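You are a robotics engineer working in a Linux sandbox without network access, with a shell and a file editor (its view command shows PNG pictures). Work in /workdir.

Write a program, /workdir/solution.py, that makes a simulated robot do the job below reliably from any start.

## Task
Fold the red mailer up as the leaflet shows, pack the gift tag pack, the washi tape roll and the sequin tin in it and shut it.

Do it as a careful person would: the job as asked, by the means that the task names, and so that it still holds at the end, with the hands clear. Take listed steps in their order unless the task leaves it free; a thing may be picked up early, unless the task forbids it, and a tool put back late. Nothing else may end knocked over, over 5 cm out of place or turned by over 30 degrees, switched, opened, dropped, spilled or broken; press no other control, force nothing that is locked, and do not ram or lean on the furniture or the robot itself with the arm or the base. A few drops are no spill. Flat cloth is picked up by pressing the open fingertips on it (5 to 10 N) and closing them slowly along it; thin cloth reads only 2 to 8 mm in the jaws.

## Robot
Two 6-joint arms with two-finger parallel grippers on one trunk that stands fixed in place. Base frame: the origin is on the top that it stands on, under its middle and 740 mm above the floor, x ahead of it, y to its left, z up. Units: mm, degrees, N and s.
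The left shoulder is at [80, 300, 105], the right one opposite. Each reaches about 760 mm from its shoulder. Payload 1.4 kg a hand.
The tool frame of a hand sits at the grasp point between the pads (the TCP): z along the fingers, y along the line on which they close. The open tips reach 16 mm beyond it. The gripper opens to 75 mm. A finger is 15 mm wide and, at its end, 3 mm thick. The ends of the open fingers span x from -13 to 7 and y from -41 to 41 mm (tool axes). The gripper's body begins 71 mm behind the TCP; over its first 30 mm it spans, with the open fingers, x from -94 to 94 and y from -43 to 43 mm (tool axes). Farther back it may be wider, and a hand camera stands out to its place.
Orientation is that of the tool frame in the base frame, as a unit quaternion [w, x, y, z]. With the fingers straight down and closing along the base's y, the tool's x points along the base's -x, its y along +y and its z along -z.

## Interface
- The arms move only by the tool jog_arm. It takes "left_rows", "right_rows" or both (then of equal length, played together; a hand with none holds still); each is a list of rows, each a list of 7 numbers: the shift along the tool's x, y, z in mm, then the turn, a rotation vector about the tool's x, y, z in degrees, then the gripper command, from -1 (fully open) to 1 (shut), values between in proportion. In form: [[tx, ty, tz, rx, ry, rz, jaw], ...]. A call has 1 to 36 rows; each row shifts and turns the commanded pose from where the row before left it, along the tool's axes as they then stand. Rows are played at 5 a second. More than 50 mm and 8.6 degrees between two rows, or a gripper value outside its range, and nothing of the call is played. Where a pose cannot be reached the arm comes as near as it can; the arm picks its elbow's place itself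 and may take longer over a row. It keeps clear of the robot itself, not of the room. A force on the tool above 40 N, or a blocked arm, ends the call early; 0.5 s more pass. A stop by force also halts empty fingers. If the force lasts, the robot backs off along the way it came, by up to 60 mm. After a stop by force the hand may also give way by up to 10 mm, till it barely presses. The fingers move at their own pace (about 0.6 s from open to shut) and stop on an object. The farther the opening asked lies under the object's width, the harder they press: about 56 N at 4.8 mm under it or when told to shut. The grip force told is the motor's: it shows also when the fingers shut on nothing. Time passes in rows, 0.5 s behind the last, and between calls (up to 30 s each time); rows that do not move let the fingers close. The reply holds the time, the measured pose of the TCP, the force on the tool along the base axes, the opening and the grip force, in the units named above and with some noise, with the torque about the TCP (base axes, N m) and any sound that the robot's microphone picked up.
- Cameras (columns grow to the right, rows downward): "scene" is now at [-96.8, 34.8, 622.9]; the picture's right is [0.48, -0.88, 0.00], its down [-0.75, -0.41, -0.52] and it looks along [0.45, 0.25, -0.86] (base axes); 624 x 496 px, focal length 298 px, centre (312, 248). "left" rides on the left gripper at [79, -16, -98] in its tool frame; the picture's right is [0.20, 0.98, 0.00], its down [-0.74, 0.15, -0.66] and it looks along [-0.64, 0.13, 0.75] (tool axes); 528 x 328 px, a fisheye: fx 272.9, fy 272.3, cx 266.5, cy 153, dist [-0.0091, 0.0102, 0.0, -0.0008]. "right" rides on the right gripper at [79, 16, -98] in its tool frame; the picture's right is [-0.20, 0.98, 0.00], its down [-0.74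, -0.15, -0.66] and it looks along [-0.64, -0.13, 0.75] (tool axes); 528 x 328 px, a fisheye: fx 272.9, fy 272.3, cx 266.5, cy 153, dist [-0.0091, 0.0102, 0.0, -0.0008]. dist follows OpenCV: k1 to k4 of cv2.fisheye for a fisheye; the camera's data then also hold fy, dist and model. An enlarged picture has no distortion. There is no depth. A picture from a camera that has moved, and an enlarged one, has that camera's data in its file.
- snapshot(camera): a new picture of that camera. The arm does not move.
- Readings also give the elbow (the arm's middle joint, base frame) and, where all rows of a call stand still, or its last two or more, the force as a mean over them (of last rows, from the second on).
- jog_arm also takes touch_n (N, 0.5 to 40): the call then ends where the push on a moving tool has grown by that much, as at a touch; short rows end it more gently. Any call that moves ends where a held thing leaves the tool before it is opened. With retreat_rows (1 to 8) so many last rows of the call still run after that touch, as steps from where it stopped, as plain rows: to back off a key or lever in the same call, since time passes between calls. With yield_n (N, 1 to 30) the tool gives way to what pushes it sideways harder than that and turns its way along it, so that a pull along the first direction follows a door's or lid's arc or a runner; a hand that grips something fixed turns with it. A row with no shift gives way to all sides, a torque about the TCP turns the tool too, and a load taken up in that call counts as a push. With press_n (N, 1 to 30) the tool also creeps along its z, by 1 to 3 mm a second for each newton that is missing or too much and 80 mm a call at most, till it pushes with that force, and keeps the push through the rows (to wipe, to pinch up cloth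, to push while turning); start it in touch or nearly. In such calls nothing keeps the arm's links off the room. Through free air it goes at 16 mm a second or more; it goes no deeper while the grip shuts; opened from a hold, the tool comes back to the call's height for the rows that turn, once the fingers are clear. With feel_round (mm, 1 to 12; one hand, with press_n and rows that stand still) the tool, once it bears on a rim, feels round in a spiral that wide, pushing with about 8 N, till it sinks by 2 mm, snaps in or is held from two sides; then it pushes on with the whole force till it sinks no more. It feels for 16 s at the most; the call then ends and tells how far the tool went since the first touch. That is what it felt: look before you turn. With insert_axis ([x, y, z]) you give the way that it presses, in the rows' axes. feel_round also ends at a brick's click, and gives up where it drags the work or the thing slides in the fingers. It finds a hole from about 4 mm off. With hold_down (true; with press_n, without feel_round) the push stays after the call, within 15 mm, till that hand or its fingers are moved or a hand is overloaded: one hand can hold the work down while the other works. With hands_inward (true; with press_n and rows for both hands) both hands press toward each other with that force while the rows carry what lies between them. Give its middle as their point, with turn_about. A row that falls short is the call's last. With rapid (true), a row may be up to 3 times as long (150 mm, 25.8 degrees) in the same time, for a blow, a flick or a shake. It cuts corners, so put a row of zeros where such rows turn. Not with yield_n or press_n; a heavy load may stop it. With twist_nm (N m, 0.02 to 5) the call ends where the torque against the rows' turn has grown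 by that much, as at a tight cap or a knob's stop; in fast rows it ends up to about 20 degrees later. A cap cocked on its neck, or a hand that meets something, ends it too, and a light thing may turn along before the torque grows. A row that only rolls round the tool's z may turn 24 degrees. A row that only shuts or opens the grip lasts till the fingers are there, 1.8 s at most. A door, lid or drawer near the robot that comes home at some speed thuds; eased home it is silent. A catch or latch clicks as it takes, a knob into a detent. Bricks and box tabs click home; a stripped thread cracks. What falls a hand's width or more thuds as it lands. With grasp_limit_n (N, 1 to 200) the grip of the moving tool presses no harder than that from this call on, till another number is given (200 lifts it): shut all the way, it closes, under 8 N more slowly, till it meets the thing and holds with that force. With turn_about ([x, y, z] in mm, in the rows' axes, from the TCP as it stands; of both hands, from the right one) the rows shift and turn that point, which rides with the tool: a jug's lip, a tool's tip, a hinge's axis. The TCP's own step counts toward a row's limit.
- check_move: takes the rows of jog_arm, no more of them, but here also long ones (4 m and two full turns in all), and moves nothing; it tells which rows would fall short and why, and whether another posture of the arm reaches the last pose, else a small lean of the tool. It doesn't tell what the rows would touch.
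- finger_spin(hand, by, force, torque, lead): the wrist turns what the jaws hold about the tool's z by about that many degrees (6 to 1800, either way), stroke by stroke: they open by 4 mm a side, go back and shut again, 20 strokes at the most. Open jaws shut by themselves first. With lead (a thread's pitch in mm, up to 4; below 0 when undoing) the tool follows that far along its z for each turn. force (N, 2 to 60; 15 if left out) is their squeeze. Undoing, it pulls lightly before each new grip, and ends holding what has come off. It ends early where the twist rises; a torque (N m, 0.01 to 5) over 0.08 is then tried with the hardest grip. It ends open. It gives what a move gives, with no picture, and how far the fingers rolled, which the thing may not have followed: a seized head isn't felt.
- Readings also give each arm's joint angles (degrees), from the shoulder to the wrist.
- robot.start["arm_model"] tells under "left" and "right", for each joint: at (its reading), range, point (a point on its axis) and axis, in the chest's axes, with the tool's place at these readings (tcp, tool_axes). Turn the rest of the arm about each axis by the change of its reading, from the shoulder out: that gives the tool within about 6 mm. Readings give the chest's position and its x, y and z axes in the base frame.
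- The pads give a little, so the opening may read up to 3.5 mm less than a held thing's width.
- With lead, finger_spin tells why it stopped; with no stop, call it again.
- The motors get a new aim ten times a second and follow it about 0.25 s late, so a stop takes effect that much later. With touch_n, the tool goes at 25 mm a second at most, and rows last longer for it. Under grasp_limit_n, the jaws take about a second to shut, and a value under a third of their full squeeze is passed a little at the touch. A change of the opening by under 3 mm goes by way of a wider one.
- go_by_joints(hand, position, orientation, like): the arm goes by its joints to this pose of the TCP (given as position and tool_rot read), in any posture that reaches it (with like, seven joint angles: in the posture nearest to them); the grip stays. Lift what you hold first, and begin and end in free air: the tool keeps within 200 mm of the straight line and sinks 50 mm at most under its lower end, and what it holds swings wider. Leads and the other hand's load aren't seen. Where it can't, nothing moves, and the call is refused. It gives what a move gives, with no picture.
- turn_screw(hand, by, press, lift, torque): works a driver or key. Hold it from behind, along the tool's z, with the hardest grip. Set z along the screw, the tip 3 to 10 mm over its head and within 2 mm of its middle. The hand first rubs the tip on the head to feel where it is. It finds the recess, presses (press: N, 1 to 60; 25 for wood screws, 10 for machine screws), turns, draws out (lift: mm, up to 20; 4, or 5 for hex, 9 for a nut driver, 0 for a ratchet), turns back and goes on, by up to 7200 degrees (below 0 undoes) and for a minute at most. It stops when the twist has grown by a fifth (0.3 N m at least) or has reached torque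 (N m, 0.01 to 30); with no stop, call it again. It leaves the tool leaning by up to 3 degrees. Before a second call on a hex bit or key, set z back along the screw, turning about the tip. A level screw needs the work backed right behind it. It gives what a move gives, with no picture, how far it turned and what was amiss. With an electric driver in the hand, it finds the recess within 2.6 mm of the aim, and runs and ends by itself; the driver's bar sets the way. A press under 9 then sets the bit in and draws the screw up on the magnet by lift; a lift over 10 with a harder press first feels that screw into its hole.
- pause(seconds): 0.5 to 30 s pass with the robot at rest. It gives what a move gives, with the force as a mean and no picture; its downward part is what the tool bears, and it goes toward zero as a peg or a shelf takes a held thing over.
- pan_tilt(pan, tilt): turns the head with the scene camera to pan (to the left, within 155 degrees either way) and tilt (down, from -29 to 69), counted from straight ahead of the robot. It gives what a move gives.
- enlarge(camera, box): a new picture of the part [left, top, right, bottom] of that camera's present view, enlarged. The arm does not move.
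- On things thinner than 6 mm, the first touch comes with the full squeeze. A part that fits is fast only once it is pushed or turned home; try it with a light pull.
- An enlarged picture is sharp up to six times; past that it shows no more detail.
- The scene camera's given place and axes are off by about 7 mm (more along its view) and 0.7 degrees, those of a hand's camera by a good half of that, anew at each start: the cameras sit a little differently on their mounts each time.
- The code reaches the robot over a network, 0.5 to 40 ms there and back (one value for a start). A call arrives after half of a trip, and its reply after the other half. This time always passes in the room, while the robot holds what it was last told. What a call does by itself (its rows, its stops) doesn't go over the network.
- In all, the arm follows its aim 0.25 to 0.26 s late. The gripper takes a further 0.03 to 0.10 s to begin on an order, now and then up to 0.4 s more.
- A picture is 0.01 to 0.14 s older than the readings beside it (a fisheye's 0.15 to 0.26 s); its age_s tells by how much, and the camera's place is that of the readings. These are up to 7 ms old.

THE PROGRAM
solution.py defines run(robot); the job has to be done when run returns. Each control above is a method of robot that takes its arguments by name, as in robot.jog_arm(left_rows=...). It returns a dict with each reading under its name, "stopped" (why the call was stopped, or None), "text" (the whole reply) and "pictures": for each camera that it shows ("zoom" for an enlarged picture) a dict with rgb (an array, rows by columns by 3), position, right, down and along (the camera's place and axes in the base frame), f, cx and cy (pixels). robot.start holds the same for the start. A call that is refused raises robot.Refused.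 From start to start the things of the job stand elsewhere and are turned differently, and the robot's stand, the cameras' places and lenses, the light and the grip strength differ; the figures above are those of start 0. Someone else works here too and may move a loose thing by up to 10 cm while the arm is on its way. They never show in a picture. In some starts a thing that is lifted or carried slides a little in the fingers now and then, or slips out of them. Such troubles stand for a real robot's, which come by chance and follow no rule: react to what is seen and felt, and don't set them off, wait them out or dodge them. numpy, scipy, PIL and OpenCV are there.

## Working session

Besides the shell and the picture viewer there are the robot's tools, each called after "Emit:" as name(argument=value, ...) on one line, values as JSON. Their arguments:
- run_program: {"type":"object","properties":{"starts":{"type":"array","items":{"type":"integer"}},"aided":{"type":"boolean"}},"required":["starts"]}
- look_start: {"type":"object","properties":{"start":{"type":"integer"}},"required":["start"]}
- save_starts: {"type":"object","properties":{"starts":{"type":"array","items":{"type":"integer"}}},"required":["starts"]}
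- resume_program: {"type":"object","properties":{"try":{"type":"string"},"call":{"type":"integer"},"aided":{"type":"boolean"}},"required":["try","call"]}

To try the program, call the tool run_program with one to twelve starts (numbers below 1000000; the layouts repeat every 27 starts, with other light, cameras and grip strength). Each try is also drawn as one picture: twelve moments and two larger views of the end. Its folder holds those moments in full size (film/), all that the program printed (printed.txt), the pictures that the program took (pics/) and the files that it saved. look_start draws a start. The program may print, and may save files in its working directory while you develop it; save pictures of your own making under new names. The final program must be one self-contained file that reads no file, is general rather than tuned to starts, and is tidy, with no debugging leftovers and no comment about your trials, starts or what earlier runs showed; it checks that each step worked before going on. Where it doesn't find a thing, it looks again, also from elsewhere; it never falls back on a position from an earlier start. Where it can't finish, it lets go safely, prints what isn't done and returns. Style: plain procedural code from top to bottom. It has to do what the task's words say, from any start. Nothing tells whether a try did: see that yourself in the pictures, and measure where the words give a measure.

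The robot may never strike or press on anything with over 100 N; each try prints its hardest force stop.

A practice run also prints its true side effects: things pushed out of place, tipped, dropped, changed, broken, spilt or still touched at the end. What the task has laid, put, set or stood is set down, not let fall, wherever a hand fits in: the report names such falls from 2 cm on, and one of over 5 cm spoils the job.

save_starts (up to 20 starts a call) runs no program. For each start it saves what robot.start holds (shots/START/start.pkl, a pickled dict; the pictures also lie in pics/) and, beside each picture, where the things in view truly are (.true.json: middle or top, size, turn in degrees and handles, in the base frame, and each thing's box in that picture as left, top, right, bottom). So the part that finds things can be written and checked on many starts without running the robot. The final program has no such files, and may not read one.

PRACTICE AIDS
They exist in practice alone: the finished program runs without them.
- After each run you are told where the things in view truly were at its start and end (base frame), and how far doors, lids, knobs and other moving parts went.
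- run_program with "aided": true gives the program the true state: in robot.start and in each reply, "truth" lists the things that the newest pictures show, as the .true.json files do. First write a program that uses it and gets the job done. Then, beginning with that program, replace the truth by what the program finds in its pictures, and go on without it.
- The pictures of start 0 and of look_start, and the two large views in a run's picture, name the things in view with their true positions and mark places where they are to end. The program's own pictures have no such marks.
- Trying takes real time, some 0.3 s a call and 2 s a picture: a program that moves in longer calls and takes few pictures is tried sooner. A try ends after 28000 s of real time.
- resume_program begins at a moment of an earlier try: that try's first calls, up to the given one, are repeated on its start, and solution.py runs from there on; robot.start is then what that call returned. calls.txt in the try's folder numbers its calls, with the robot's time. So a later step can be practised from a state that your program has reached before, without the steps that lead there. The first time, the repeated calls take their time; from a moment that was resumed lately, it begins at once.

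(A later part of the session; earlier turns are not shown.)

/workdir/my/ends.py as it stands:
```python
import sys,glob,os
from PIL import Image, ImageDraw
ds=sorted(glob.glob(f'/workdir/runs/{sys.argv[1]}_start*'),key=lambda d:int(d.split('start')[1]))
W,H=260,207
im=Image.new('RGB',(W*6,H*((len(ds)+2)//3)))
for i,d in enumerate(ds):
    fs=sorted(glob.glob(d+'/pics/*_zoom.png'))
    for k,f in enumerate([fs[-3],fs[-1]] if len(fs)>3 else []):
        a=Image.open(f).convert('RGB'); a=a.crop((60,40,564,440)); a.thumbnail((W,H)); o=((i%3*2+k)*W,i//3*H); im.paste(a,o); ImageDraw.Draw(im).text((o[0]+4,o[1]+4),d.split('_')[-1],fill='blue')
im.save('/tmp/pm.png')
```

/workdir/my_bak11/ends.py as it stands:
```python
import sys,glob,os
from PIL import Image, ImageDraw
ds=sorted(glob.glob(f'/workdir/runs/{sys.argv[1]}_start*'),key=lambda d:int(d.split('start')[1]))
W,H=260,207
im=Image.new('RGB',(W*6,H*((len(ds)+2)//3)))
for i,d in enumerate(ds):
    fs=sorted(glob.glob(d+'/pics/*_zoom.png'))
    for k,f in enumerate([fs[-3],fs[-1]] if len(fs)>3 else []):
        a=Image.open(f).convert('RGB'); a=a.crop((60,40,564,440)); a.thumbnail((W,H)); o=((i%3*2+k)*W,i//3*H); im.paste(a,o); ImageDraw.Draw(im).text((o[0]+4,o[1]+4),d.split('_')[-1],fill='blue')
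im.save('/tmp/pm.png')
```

Emit:
run_program(starts=[139,140,141,144,145,146], aided=false)

```text
start 139: the program ran to its end; ended at 939 s after 513 calls; force stops 0; side effects: none; picture: runs/100_start139/film.png
truly, at the start (base frame, mm): red mailer middle [290.0, 143.0, 2.0], turned 64.0 degrees; gift tag pack middle [172.0, 461.0, 14.0], turned -135.0 degrees; red mailer inside top [286.0, 144.0, 3.0], turned 64.0 degrees; washi tape roll middle [112.0, 528.0, 14.0], turned -138.0 degrees; sequin tin middle [52.0, 595.0, 14.0], turned -138.0 degrees; red mailer right inner wall middle [377.0, 325.0, 2.0], turned to 0.0 degrees (shut 90.0, open 0.0); red mailer right wall top middle [361.0, 293.0, 2.0], turned to 0.0 degrees (shut 90.0, open 0.0); red mailer right outer wall middle [346.0, 261.0, 2.0], turned to 0.0 degrees (shut 90.0, open 0.0); red mailer right front ear middle [426.0, 213.0, 2.0], turned to -0.0 degrees (shut 90.0, open 0.0); red mailer right back ear middle [259.0, 293.0, 2.0], turned to 0.0 degrees (shut 90.0, open 0.0); red mailer front wall middle [374.0, 102.0, 2.0], turned to 0.0 degrees (shut 90.0, open 0.0); red mailer back wall middle [205.0, 183.0, 2.0], turned to -0.0 degrees (shut 90.0, open 0.0); red mailer right lid wing middle [169.0, 324.0, 2.0], turned to 0.0 degrees (shut 90.0, open 0.0); red mailer lid middle [121.0, 223.0, 2.0], turned to -0.0 degrees (shut 90.0, open 0.0); red mailer left front ear middle [321.0, -8.0, 2.0], turned to -0.0 degrees (shut 90.0, open 0.0); red mailer left outer wall middle [233.0, 24.0, 2.0], turned to 0.0 degrees (shut 90.0, open 0.0)
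truly, at the end (base frame, mm): red mailer middle [269.0, -18.0, 2.0], turned -113.0 degrees; red mailer inside top [273.0, -19.0, 3.0], turned -113.0 degrees; red mailer right wall top middle [232.0, -105.0, 67.0], turned to 83.7 degrees (shut 90.0, open 0.0); red mailer right outer wall middle [231.0, -108.0, 34.0], turned to 89.6 degrees (shut 90.0, open 0.0); red mailer right inner wall middle [234.0, -102.0, 35.0], turned to 95.6 degrees (shut 90.0, open 0.0); red mailer right lid wing middle [235.0, -97.0, 42.0], turned to 92.3 degrees (shut 90.0, open 0.0); red mailer left wall top middle [306.0, 70.0, 67.0], turned to 81.0 degrees (shut 90.0, open 0.0); red mailer left front ear middle [273.0, 84.0, 34.0], turned to 89.6 degrees (shut 90.0, open 0.0); red mailer left outer wall middle [307.0, 73.0, 34.0], turned to 89.6 degrees (shut 90.0, open 0.0); red mailer right front ear middle [199.0, -91.0, 34.0], turned to 89.5 degrees (shut 90.0, open 0.0); red mailer left inner wall middle [305.0, 67.0, 36.0], turned to 98.3 degrees (shut 90.0, open 0.0); red mailer left lid wing middle [302.0, 61.0, 42.0], turned to 93.7 degrees (shut 90.0, open 0.0); red mailer back wall middle [325.0, -41.0, 34.0], turned to 91.2 degrees (shut 90.0, open 0.0); red mailer lid middle [269.0, -18.0, 66.0], turned to 89.0 degrees (shut 90.0, open 0.0); red mailer tuck flap middle [215.0, 5.0, 37.0], turned to 90.4 degrees (shut 90.0, open 0.0); red mailer front wall middle [211.0, 7.0, 34.0], turned to 86.3 degrees (shut 90.0, open 0.0)
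truly, parts that move: red mailer right inner wall turns from 90 (shut) to 0 (open) degrees: 0 at the start, 0 to 110.5 on the way, 95.6 at the end; red mailer right wall top turns from 90 (shut) to 0 (open) degrees: 0 at the start, 0 to 98.4 on the way, 83.7 at the end; red mailer right outer wall turns from 90 (shut) to 0 (open) degrees: 0 at the start, -0.1 to 90.6 on the way, 89.6 at the end; red mailer right front ear turns from 90 (shut) to 0 (open) degrees: -0 at the start, -0 to 166.9 on the way, 89.5 at the end; red mailer right back ear turns from 90 (shut) to 0 (open) degrees: 0 at the start, -25.9 to 155.9 on the way, 89.6 at the end; red mailer front wall turns from 90 (shut) to 0 (open) degrees: 0 at the start, 0 to 91 on the way, 86.3 at the end; red mailer back wall turns from 90 (shut) to 0 (open) degrees: -0 at the start, -0.2 to 145.8 on the way, 91.2 at the end; red mailer right lid wing turns from 90 (shut) to 0 (open) degrees: 0 at the start, -0.3 to 159.4 on the way, 92.3 at the end
The mailer is folded, packed and shut.

start 140: the program ran to its end; ended at 933 s after 521 calls; force stops 0; side effects: none; picture: runs/100_start140/film.png
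truly, at the start (base frame, mm): red mailer middle [252.0, 156.0, 2.0], turned 66.0 degrees; gift tag pack middle [185.0, 480.0, 14.0], turned -161.0 degrees; red mailer inside top [248.0, 158.0, 3.0], turned 66.0 degrees; washi tape roll middle [161.0, 567.0, 14.0], turned -164.0 degrees; sequin tin middle [137.0, 654.0, 14.0], turned -164.0 degrees; red mailer right front ear middle [387.0, 229.0, 2.0], turned to -0.0 degrees (shut 90.0, open 0.0); red mailer right inner wall middle [335.0, 340.0, 2.0], turned to 0.0 degrees (shut 90.0, open 0.0); red mailer right wall top middle [321.0, 308.0, 2.0], turned to 0.0 degrees (shut 90.0, open 0.0); red mailer right outer wall middle [306.0, 276.0, 2.0], turned to 0.0 degrees (shut 90.0, open 0.0); red mailer right back ear middle [218.0, 306.0, 2.0], turned to 0.0 degrees (shut 90.0, open 0.0); red mailer front wall middle [337.0, 118.0, 2.0], turned to 0.0 degrees (shut 90.0, open 0.0); red mailer back wall middle [166.0, 195.0, 2.0], turned to -0.0 degrees (shut 90.0, open 0.0); red mailer right lid wing middle [127.0, 335.0, 2.0], turned to 0.0 degrees (shut 90.0, open 0.0); red mailer left front ear middle [286.0, 6.0, 2.0], turned to -0.0 degrees (shut 90.0, open 0.0); red mailer lid middle [82.0, 233.0, 2.0], turned to -0.0 degrees (shut 90.0, open 0.0); red mailer left outer wall middle [198.0, 37.0, 2.0], turned to 0.0 degrees (shut 90.0, open 0.0)
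truly, at the end (base frame, mm): red mailer middle [274.0, -16.0, 2.0], turned -110.0 degrees; red mailer inside top [277.0, -17.0, 3.0], turned -110.0 degrees; red mailer right wall top middle [240.0, -105.0, 67.0], turned to 82.7 degrees (shut 90.0, open 0.0); red mailer right outer wall middle [239.0, -108.0, 34.0], turned to 89.6 degrees (shut 90.0, open 0.0); red mailer right inner wall middle [242.0, -101.0, 35.0], turned to 96.6 degrees (shut 90.0, open 0.0); red mailer right lid wing middle [244.0, -97.0, 40.0], turned to 90.3 degrees (shut 90.0, open 0.0); red mailer left front ear middle [272.0, 86.0, 36.0], turned to 89.8 degrees (shut 90.0, open 0.0); red mailer left wall top middle [307.0, 73.0, 67.0], turned to 83.3 degrees (shut 90.0, open 0.0); red mailer left outer wall middle [308.0, 77.0, 34.0], turned to 89.6 degrees (shut 90.0, open 0.0); red mailer right front ear middle [205.0, -92.0, 36.0], turned to 89.8 degrees (shut 90.0, open 0.0); red mailer left inner wall middle [305.0, 70.0, 35.0], turned to 96.0 degrees (shut 90.0, open 0.0); red mailer left lid wing middle [304.0, 64.0, 40.0], turned to 94.1 degrees (shut 90.0, open 0.0); red mailer back wall middle [331.0, -37.0, 34.0], turned to 91.2 degrees (shut 90.0, open 0.0); red mailer lid middle [274.0, -16.0, 64.0], turned to 91.0 degrees (shut 90.0, open 0.0); red mailer front wall middle [213.0, 7.0, 34.0], turned to 83.8 degrees (shut 90.0, open 0.0); red mailer tuck flap middle [218.0, 5.0, 33.0], turned to 88.5 degrees (shut 90.0, open 0.0)
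truly, parts that move: red mailer right front ear turns from 90 (shut) to 0 (open) degrees: -0 at the start, -0 to 167.3 on the way, 89.8 at the end; red mailer right inner wall turns from 90 (shut) to 0 (open) degrees: 0 at the start, 0 to 110.5 on the way, 96.6 at the end; red mailer right wall top turns from 90 (shut) to 0 (open) degrees: 0 at the start, 0 to 97.6 on the way, 82.7 at the end; red mailer right outer wall turns from 90 (shut) to 0 (open) degrees: 0 at the start, -0.1 to 90.6 on the way, 89.6 at the end; red mailer right back ear turns from 90 (shut) to 0 (open) degrees: 0 at the start, -22.8 to 153.5 on the way, 89.6 at the end; red mailer front wall turns from 90 (shut) to 0 (open) degrees: 0 at the start, 0 to 89.7 on the way, 83.8 at the end; red mailer back wall turns from 90 (shut) to 0 (open) degrees: -0 at the start, -0.2 to 144.7 on the way, 91.2 at the end; red mailer right lid wing turns from 90 (shut) to 0 (open) degrees: 0 at the start, -0.2 to 160.3 on the way, 90.3 at the end
The mailer is folded, packed and shut.

start 141: the program ran to its end; ended at 941 s after 518 calls; force stops 0; side effects: none; picture: runs/100_start141/film.png
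truly, at the start (base frame, mm): red mailer middle [210.0, 149.0, 2.0], turned 104.0 degrees; gift tag pack middle [-16.0, 666.0, 14.0], turned 34.0 degrees; red mailer inside top [206.0, 148.0, 3.0], turned 104.0 degrees; washi tape roll middle [30.0, 589.0, 14.0], turned 31.0 degrees; sequin tin middle [76.0, 512.0, 14.0], turned 31.0 degrees; red mailer right front ear middle [271.0, 290.0, 2.0], turned to -0.0 degrees (shut 90.0, open 0.0); red mailer front wall middle [301.0, 171.0, 2.0], turned to 0.0 degrees (shut 90.0, open 0.0); red mailer right outer wall middle [179.0, 276.0, 2.0], turned to 0.0 degrees (shut 90.0, open 0.0); red mailer right wall top middle [170.0, 311.0, 2.0], turned to 0.0 degrees (shut 90.0, open 0.0); red mailer right inner wall middle [162.0, 345.0, 2.0], turned to 0.0 degrees (shut 90.0, open 0.0); red mailer left front ear middle [329.0, 52.0, 2.0], turned to -0.0 degrees (shut 90.0, open 0.0); red mailer left inner wall middle [257.0, -48.0, 2.0], turned to 0.0 degrees (shut 90.0, open 0.0); red mailer right back ear middle [91.0, 246.0, 2.0], turned to 0.0 degrees (shut 90.0, open 0.0); red mailer left outer wall middle [241.0, 22.0, 2.0], turned to 0.0 degrees (shut 90.0, open 0.0); red mailer left wall top middle [249.0, -13.0, 2.0], turned to 0.0 degrees (shut 90.0, open 0.0); red mailer back wall middle [118.0, 127.0, 2.0], turned to -0.0 degrees (shut 90.0, open 0.0)
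truly, at the end (base frame, mm): red mailer middle [259.0, -5.0, 2.0], turned -114.0 degrees; red mailer inside top [263.0, -6.0, 3.0], turned -114.0 degrees; red mailer right wall top middle [221.0, -92.0, 67.0], turned to 87.6 degrees (shut 90.0, open 0.0); red mailer left front ear middle [265.0, 97.0, 34.0], turned to 89.5 degrees (shut 90.0, open 0.0); red mailer left wall top middle [298.0, 83.0, 67.0], turned to 86.4 degrees (shut 90.0, open 0.0); red mailer right outer wall middle [220.0, -95.0, 34.0], turned to 89.6 degrees (shut 90.0, open 0.0); red mailer left outer wall middle [299.0, 86.0, 34.0], turned to 89.6 degrees (shut 90.0, open 0.0); red mailer right inner wall middle [222.0, -88.0, 35.0], turned to 91.8 degrees (shut 90.0, open 0.0); red mailer right lid wing middle [225.0, -83.0, 40.0], turned to 92.4 degrees (shut 90.0, open 0.0); red mailer left inner wall middle [296.0, 79.0, 35.0], turned to 93.0 degrees (shut 90.0, open 0.0); red mailer left lid wing middle [294.0, 73.0, 40.0], turned to 93.5 degrees (shut 90.0, open 0.0); red mailer right front ear middle [188.0, -77.0, 34.0], turned to 89.5 degrees (shut 90.0, open 0.0); red mailer back wall middle [315.0, -29.0, 34.0], turned to 91.2 degrees (shut 90.0, open 0.0); red mailer lid middle [260.0, -5.0, 64.0], turned to 91.0 degrees (shut 90.0, open 0.0); red mailer front wall middle [201.0, 21.0, 34.0], turned to 86.3 degrees (shut 90.0, open 0.0); red mailer tuck flap middle [205.0, 19.0, 33.0], turned to 88.5 degrees (shut 90.0, open 0.0)
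truly, parts that move: red mailer right front ear turns from 90 (shut) to 0 (open) degrees: -0 at the start, -0 to 163.5 on the way, 89.5 at the end; red mailer front wall turns from 90 (shut) to 0 (open) degrees: 0 at the start, 0 to 91.2 on the way, 86.3 at the end; red mailer right outer wall turns from 90 (shut) to 0 (open) degrees: 0 at the start, 0 to 90.5 on the way, 89.6 at the end; red mailer right wall top turns from 90 (shut) to 0 (open) degrees: 0 at the start, 0 to 99 on the way, 87.6 at the end; red mailer right inner wall turns from 90 (shut) to 0 (open) degrees: 0 at the start, 0 to 110.7 on the way, 91.8 at the end; red mailer left front ear turns from 90 (shut) to 0 (open) degrees: -0 at the start, -0 to 164.2 on the way, 89.5 at the end; red mailer left inner wall turns from 90 (shut) to 0 (open) degrees: 0 at the start, 0 to 105 on the way, 93 at the end; red mailer right back ear turns from 90 (shut) to 0 (open) degrees: 0 at the start, -39.8 to 145.6 on the way, 89.6 at the end
The mailer is folded, packed and shut.

start 144: the program ran to its end; ended at 987 s after 535 calls; force stops 1, the hardest at 40 N; side effects: none; picture: runs/100_start144/film.png
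truly, at the start (base frame, mm): red mailer middle [240.0, 153.0, 2.0], turned 60.0 degrees; gift tag pack middle [138.0, 610.0, 14.0], turned -33.0 degrees; red mailer inside top [236.0, 155.0, 3.0], turned 60.0 degrees; washi tape roll middle [85.0, 537.0, 14.0], turned -36.0 degrees; sequin tin middle [32.0, 464.0, 14.0], turned -36.0 degrees; red mailer right inner wall middle [341.0, 329.0, 2.0], turned to 0.0 degrees (shut 90.0, open 0.0); red mailer right wall top middle [323.0, 298.0, 2.0], turned to 0.0 degrees (shut 90.0, open 0.0); red mailer right front ear middle [381.0, 213.0, 2.0], turned to -0.0 degrees (shut 90.0, open 0.0); red mailer right outer wall middle [305.0, 267.0, 2.0], turned to 0.0 degrees (shut 90.0, open 0.0); red mailer right back ear middle [220.0, 306.0, 2.0], turned to 0.0 degrees (shut 90.0, open 0.0); red mailer front wall middle [321.0, 107.0, 2.0], turned to 0.0 degrees (shut 90.0, open 0.0); red mailer back wall middle [158.0, 200.0, 2.0], turned to -0.0 degrees (shut 90.0, open 0.0); red mailer right lid wing middle [133.0, 343.0, 2.0], turned to 0.0 degrees (shut 90.0, open 0.0); red mailer lid middle [78.0, 246.0, 2.0], turned to -0.0 degrees (shut 90.0, open 0.0); red mailer left front ear middle [259.0, 1.0, 2.0], turned to -0.0 degrees (shut 90.0, open 0.0); red mailer left outer wall middle [174.0, 40.0, 2.0], turned to 0.0 degrees (shut 90.0, open 0.0)
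truly, at the end (base frame, mm): red mailer middle [274.0, -14.0, 2.0], turned -111.0 degrees; red mailer inside top [277.0, -15.0, 3.0], turned -111.0 degrees; red mailer right wall top middle [240.0, -103.0, 67.0], turned to 83.6 degrees (shut 90.0, open 0.0); red mailer right outer wall middle [239.0, -106.0, 34.0], turned to 89.6 degrees (shut 90.0, open 0.0); red mailer right inner wall middle [242.0, -100.0, 35.0], turned to 95.7 degrees (shut 90.0, open 0.0); red mailer right lid wing middle [244.0, -94.0, 40.0], turned to 93.3 degrees (shut 90.0, open 0.0); red mailer left front ear middle [272.0, 88.0, 35.0], turned to 89.6 degrees (shut 90.0, open 0.0); red mailer left wall top middle [307.0, 75.0, 67.0], turned to 82.8 degrees (shut 90.0, open 0.0); red mailer left outer wall middle [308.0, 78.0, 34.0], turned to 89.6 degrees (shut 90.0, open 0.0); red mailer right front ear middle [205.0, -90.0, 35.0], turned to 89.8 degrees (shut 90.0, open 0.0); red mailer left inner wall middle [306.0, 72.0, 35.0], turned to 96.5 degrees (shut 90.0, open 0.0); red mailer left lid wing middle [304.0, 66.0, 40.0], turned to 93.2 degrees (shut 90.0, open 0.0); red mailer back wall middle [331.0, -35.0, 34.0], turned to 91.2 degrees (shut 90.0, open 0.0); red mailer lid middle [274.0, -14.0, 64.0], turned to 91.0 degrees (shut 90.0, open 0.0); red mailer front wall middle [213.0, 9.0, 34.0], turned to 83.9 degrees (shut 90.0, open 0.0); red mailer tuck flap middle [218.0, 7.0, 33.0], turned to 88.5 degrees (shut 90.0, open 0.0)
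truly, parts that move: red mailer right inner wall turns from 90 (shut) to 0 (open) degrees: 0 at the start, -0.1 to 110 on the way, 95.7 at the end; red mailer right wall top turns from 90 (shut) to 0 (open) degrees: 0 at the start, -0.1 to 98.7 on the way, 83.6 at the end; red mailer right front ear turns from 90 (shut) to 0 (open) degrees: -0 at the start, -0 to 165.6 on the way, 89.8 at the end; red mailer right outer wall turns from 90 (shut) to 0 (open) degrees: 0 at the start, -0.4 to 90.6 on the way, 89.6 at the end; red mailer right back ear turns from 90 (shut) to 0 (open) degrees: 0 at the start, -27.6 to 150.3 on the way, 89.6 at the end; red mailer front wall turns from 90 (shut) to 0 (open) degrees: 0 at the start, 0 to 90.9 on the way, 83.9 at the end; red mailer back wall turns from 90 (shut) to 0 (open) degrees: -0 at the start, -0.2 to 146.4 on the way, 91.2 at the end; red mailer right lid wing turns from 90 (shut) to 0 (open) degrees: 0 at the start, -3.1 to 162.8 on the way, 93.3 at the end
The mailer is folded, packed and shut.

start 145: the program ran to its end; ended at 929 s after 514 calls; force stops 0; side effects: none; picture: runs/100_start145/film.png
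truly, at the start (base frame, mm): red mailer middle [248.0, 168.0, 2.0], turned 57.0 degrees; gift tag pack middle [176.0, 598.0, 14.0], turned 60.0 degrees; red mailer inside top [245.0, 170.0, 3.0], turned 57.0 degrees; washi tape roll middle [252.0, 550.0, 14.0], turned 57.0 degrees; sequin tin middle [328.0, 501.0, 14.0], turned 57.0 degrees; red mailer right inner wall middle [358.0, 338.0, 2.0], turned to 0.0 degrees (shut 90.0, open 0.0); red mailer right wall top middle [338.0, 309.0, 2.0], turned to 0.0 degrees (shut 90.0, open 0.0); red mailer right front ear middle [393.0, 221.0, 2.0], turned to -0.0 degrees (shut 90.0, open 0.0); red mailer right outer wall middle [319.0, 278.0, 2.0], turned to 0.0 degrees (shut 90.0, open 0.0); red mailer right back ear middle [236.0, 321.0, 2.0], turned to 0.0 degrees (shut 90.0, open 0.0); red mailer front wall middle [327.0, 118.0, 2.0], turned to 0.0 degrees (shut 90.0, open 0.0); red mailer back wall middle [169.0, 219.0, 2.0], turned to -0.0 degrees (shut 90.0, open 0.0); red mailer right lid wing middle [151.0, 363.0, 2.0], turned to 0.0 degrees (shut 90.0, open 0.0); small kit board middle [252.0, 550.0, 3.0], turned 57.0 degrees; red mailer lid middle [91.0, 269.0, 2.0], turned to -0.0 degrees (shut 90.0, open 0.0); red mailer left front ear middle [260.0, 15.0, 2.0], turned to -0.0 degrees (shut 90.0, open 0.0)
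truly, at the end (base frame, mm): red mailer middle [267.0, -14.0, 2.0], turned -111.0 degrees; red mailer inside top [270.0, -15.0, 3.0], turned -111.0 degrees; red mailer right wall top middle [232.0, -103.0, 67.0], turned to 83.0 degrees (shut 90.0, open 0.0); red mailer right outer wall middle [231.0, -106.0, 34.0], turned to 89.6 degrees (shut 90.0, open 0.0); red mailer right inner wall middle [233.0, -99.0, 35.0], turned to 96.3 degrees (shut 90.0, open 0.0); red mailer right lid wing middle [236.0, -95.0, 40.0], turned to 91.2 degrees (shut 90.0, open 0.0); red mailer left front ear middle [266.0, 88.0, 35.0], turned to 89.8 degrees (shut 90.0, open 0.0); red mailer left wall top middle [301.0, 75.0, 67.0], turned to 85.9 degrees (shut 90.0, open 0.0); red mailer left outer wall middle [302.0, 78.0, 34.0], turned to 89.6 degrees (shut 90.0, open 0.0); red mailer left inner wall middle [300.0, 71.0, 35.0], turned to 93.4 degrees (shut 90.0, open 0.0); red mailer right front ear middle [197.0, -89.0, 35.0], turned to 89.5 degrees (shut 90.0, open 0.0); red mailer left lid wing middle [298.0, 65.0, 40.0], turned to 94.2 degrees (shut 90.0, open 0.0); red mailer back wall middle [323.0, -36.0, 34.0], turned to 91.2 degrees (shut 90.0, open 0.0); small kit board middle [253.0, 553.0, 3.0], turned 57.0 degrees; red mailer lid middle [267.0, -14.0, 64.0], turned to 91.0 degrees (shut 90.0, open 0.0); red mailer front wall middle [206.0, 10.0, 34.0], turned to 84.0 degrees (shut 90.0, open 0.0)
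truly, parts that move: red mailer right inner wall turns from 90 (shut) to 0 (open) degrees: 0 at the start, 0 to 113 on the way, 96.3 at the end; red mailer right wall top turns from 90 (shut) to 0 (open) degrees: 0 at the start, 0 to 98.7 on the way, 83 at the end; red mailer right front ear turns from 90 (shut) to 0 (open) degrees: -0 at the start, -0 to 168.5 on the way, 89.5 at the end; red mailer right outer wall turns from 90 (shut) to 0 (open) degrees: 0 at the start, 0 to 90.6 on the way, 89.6 at the end; red mailer right back ear turns from 90 (shut) to 0 (open) degrees: 0 at the start, -27.8 to 153.6 on the way, 89.6 at the end; red mailer front wall turns from 90 (shut) to 0 (open) degrees: 0 at the start, 0 to 90.8 on the way, 84 at the end; red mailer back wall turns from 90 (shut) to 0 (open) degrees: -0 at the start, -0.2 to 146.4 on the way, 91.2 at the end; red mailer right lid wing turns from 90 (shut) to 0 (open) degrees: 0 at the start, -0.5 to 160.9 on the way, 91.2 at the end
The mailer is folded, packed and shut.

start 146: the program ran to its end; ended at 968 s after 528 calls; force stops 0; side effects: none; picture: runs/100_start146/film.png
truly, at the start (base frame, mm): red mailer middle [241.0, 203.0, 2.0], turned 123.0 degrees; gift tag pack middle [106.0, 645.0, 14.0], turned -24.0 degrees; red mailer inside top [238.0, 201.0, 3.0], turned 123.0 degrees; washi tape roll middle [65.0, 565.0, 14.0], turned -27.0 degrees; sequin tin middle [24.0, 485.0, 14.0], turned -27.0 degrees; red mailer front wall middle [320.0, 254.0, 2.0], turned to 0.0 degrees (shut 90.0, open 0.0); red mailer left front ear middle [386.0, 150.0, 2.0], turned to -0.0 degrees (shut 90.0, open 0.0); red mailer right front ear middle [253.0, 356.0, 2.0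], turned to -0.0 degrees (shut 90.0, open 0.0); red mailer left outer wall middle [312.0, 93.0, 2.0], turned to 0.0 degrees (shut 90.0, open 0.0); red mailer right outer wall middle [171.0, 313.0, 2.0], turned to 0.0 degrees (shut 90.0, open 0.0); red mailer left wall top middle [332.0, 63.0, 2.0], turned to 0.0 degrees (shut 90.0, open 0.0); red mailer right wall top middle [151.0, 343.0, 2.0], turned to 0.0 degrees (shut 90.0, open 0.0); red mailer left inner wall middle [351.0, 33.0, 2.0], turned to 0.0 degrees (shut 90.0, open 0.0); red mailer back wall middle [162.0, 152.0, 2.0], turned to -0.0 degrees (shut 90.0, open 0.0); red mailer right inner wall middle [132.0, 373.0, 2.0], turned to 0.0 degrees (shut 90.0, open 0.0); red mailer left back ear middle [230.0, 50.0, 2.0], turned to 0.0 degrees (shut 90.0, open 0.0)
truly, at the end (base frame, mm): red mailer middle [285.0, -12.0, 2.0], turned -112.0 degrees; red mailer inside top [289.0, -13.0, 3.0], turned -112.0 degrees; red mailer right wall top middle [249.0, -100.0, 67.0], turned to 82.7 degrees (shut 90.0, open 0.0); red mailer right outer wall middle [248.0, -103.0, 34.0], turned to 89.6 degrees (shut 90.0, open 0.0); red mailer right inner wall middle [251.0, -96.0, 35.0], turned to 96.6 degrees (shut 90.0, open 0.0); red mailer right lid wing middle [253.0, -92.0, 40.0], turned to 92.1 degrees (shut 90.0, open 0.0); red mailer left wall top middle [321.0, 76.0, 67.0], turned to 81.8 degrees (shut 90.0, open 0.0); red mailer left outer wall middle [322.0, 79.0, 34.0], turned to 89.6 degrees (shut 90.0, open 0.0); red mailer left inner wall middle [320.0, 73.0, 36.0], turned to 97.5 degrees (shut 90.0, open 0.0); red mailer right front ear middle [217.0, -87.0, 33.0], turned to 89.5 degrees (shut 90.0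, open 0.0); red mailer left lid wing middle [318.0, 67.0, 40.0], turned to 93.1 degrees (shut 90.0, open 0.0); red mailer back wall middle [342.0, -35.0, 34.0], turned to 91.2 degrees (shut 90.0, open 0.0); red mailer lid middle [285.0, -12.0, 64.0], turned to 91.0 degrees (shut 90.0, open 0.0); red mailer front wall middle [228.0, 12.0, 34.0], turned to 88.9 degrees (shut 90.0, open 0.0); red mailer tuck flap middle [231.0, 10.0, 33.0], turned to 88.7 degrees (shut 90.0, open 0.0); small kit board middle [64.0, 569.0, 3.0], turned -27.0 degrees
truly, parts that move: red mailer front wall turns from 90 (shut) to 0 (open) degrees: 0 at the start, 0 to 91.2 on the way, 88.9 at the end; red mailer left front ear turns from 90 (shut) to 0 (open) degrees: -0 at the start, -0 to 164.1 on the way, 89.5 at the end; red mailer right front ear turns from 90 (shut) to 0 (open) degrees: -0 at the start, -0 to 164.2 on the way, 89.5 at the end; red mailer left outer wall turns from 90 (shut) to 0 (open) degrees: 0 at the start, -0.4 to 90.4 on the way, 89.6 at the end; red mailer right outer wall turns from 90 (shut) to 0 (open) degrees: 0 at the start, 0 to 90.5 on the way, 89.6 at the end; red mailer left wall top turns from 90 (shut) to 0 (open) degrees: 0 at the start, 0 to 99.3 on the way, 81.8 at the end; red mailer right wall top turns from 90 (shut) to 0 (open) degrees: 0 at the start, 0 to 98.6 on the way, 82.7 at the end; red mailer left inner wall turns from 90 (shut) to 0 (open) degrees: 0 at the start, 0 to 111 on the way, 97.5 at the end
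The mailer is folded, packed and shut.
```

```bash
cd /workdir && cmp solution.py final_v4.py && python3 my/ends.py 099 && cp /tmp/pm.png /tmp/a.png && python3 my/ends.py 100 && python3 -c "
from PIL import Image
a,b=Image.open('/tmp/a.png'),Image.open('/tmp/pm.png'); im=Image.new('RGB',(a.width,a.height+b.height)); im.paste(a); im.paste(b,(0,a.height)); im.save('/tmp/pm.png')"
```

```text
(no output)
```

View /tmp/pm.png

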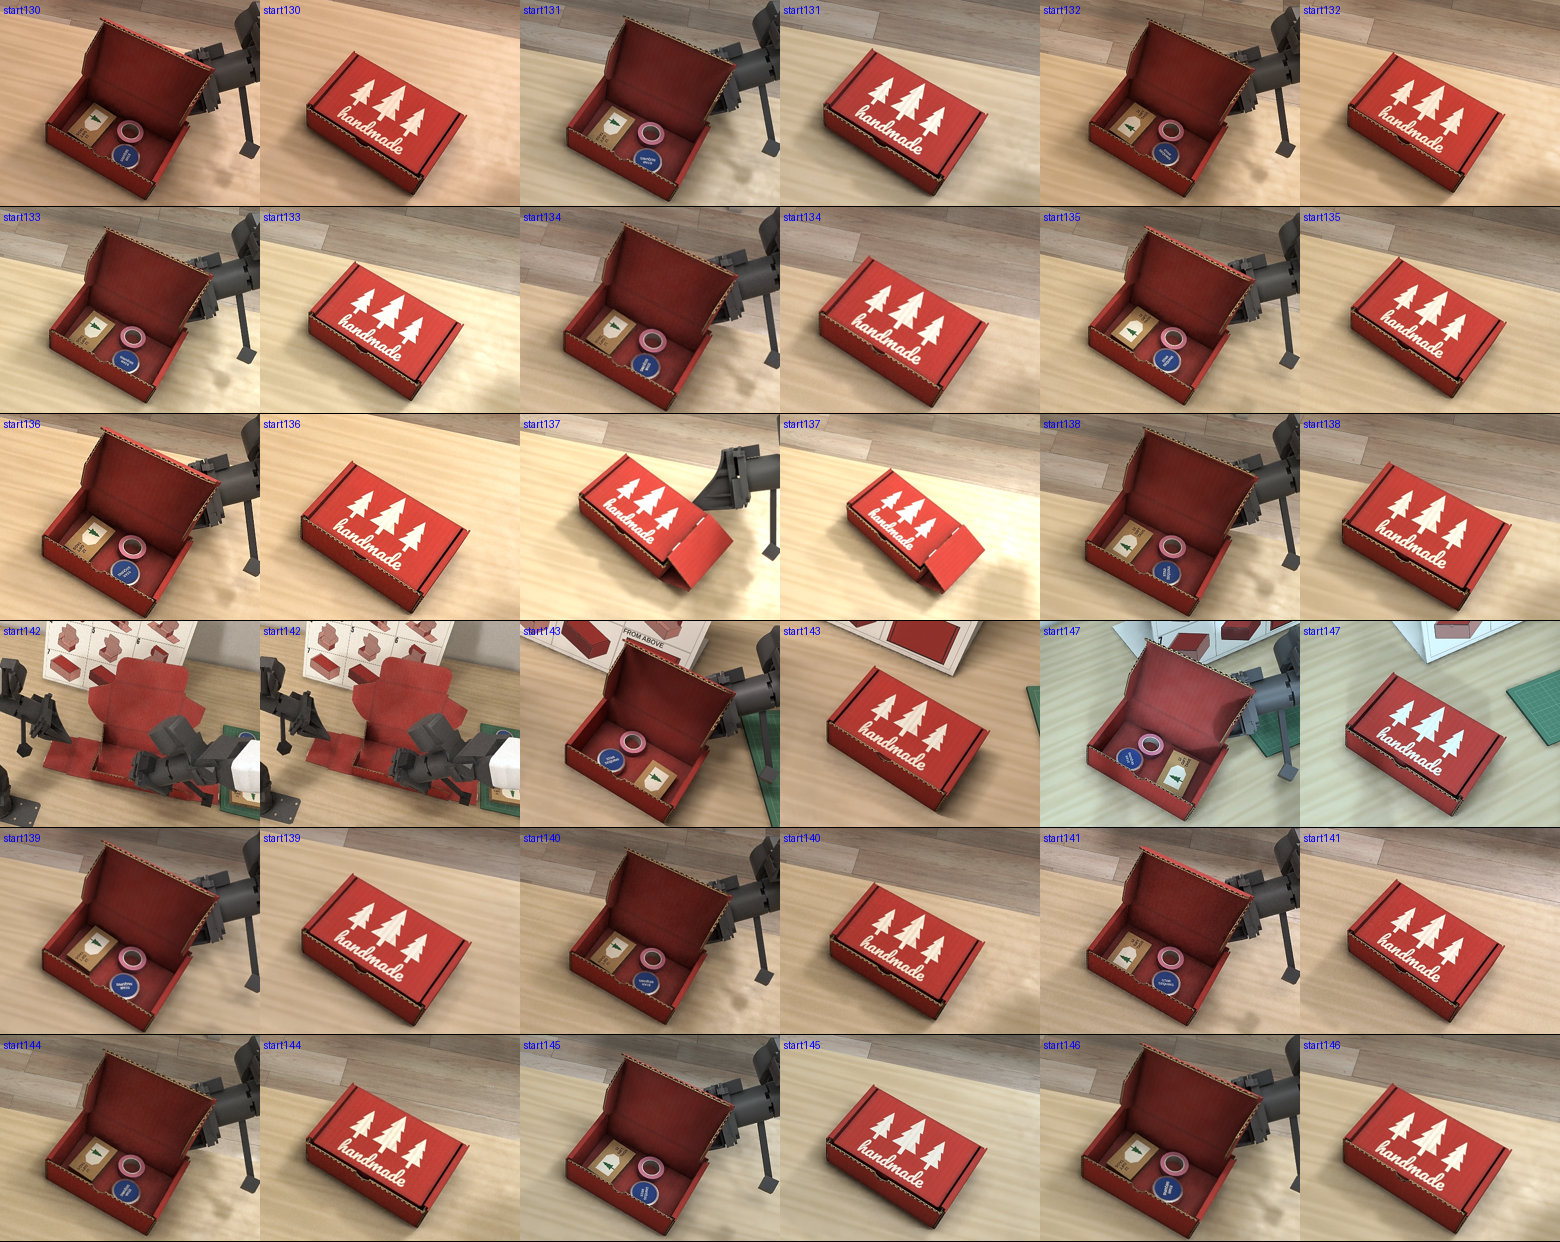

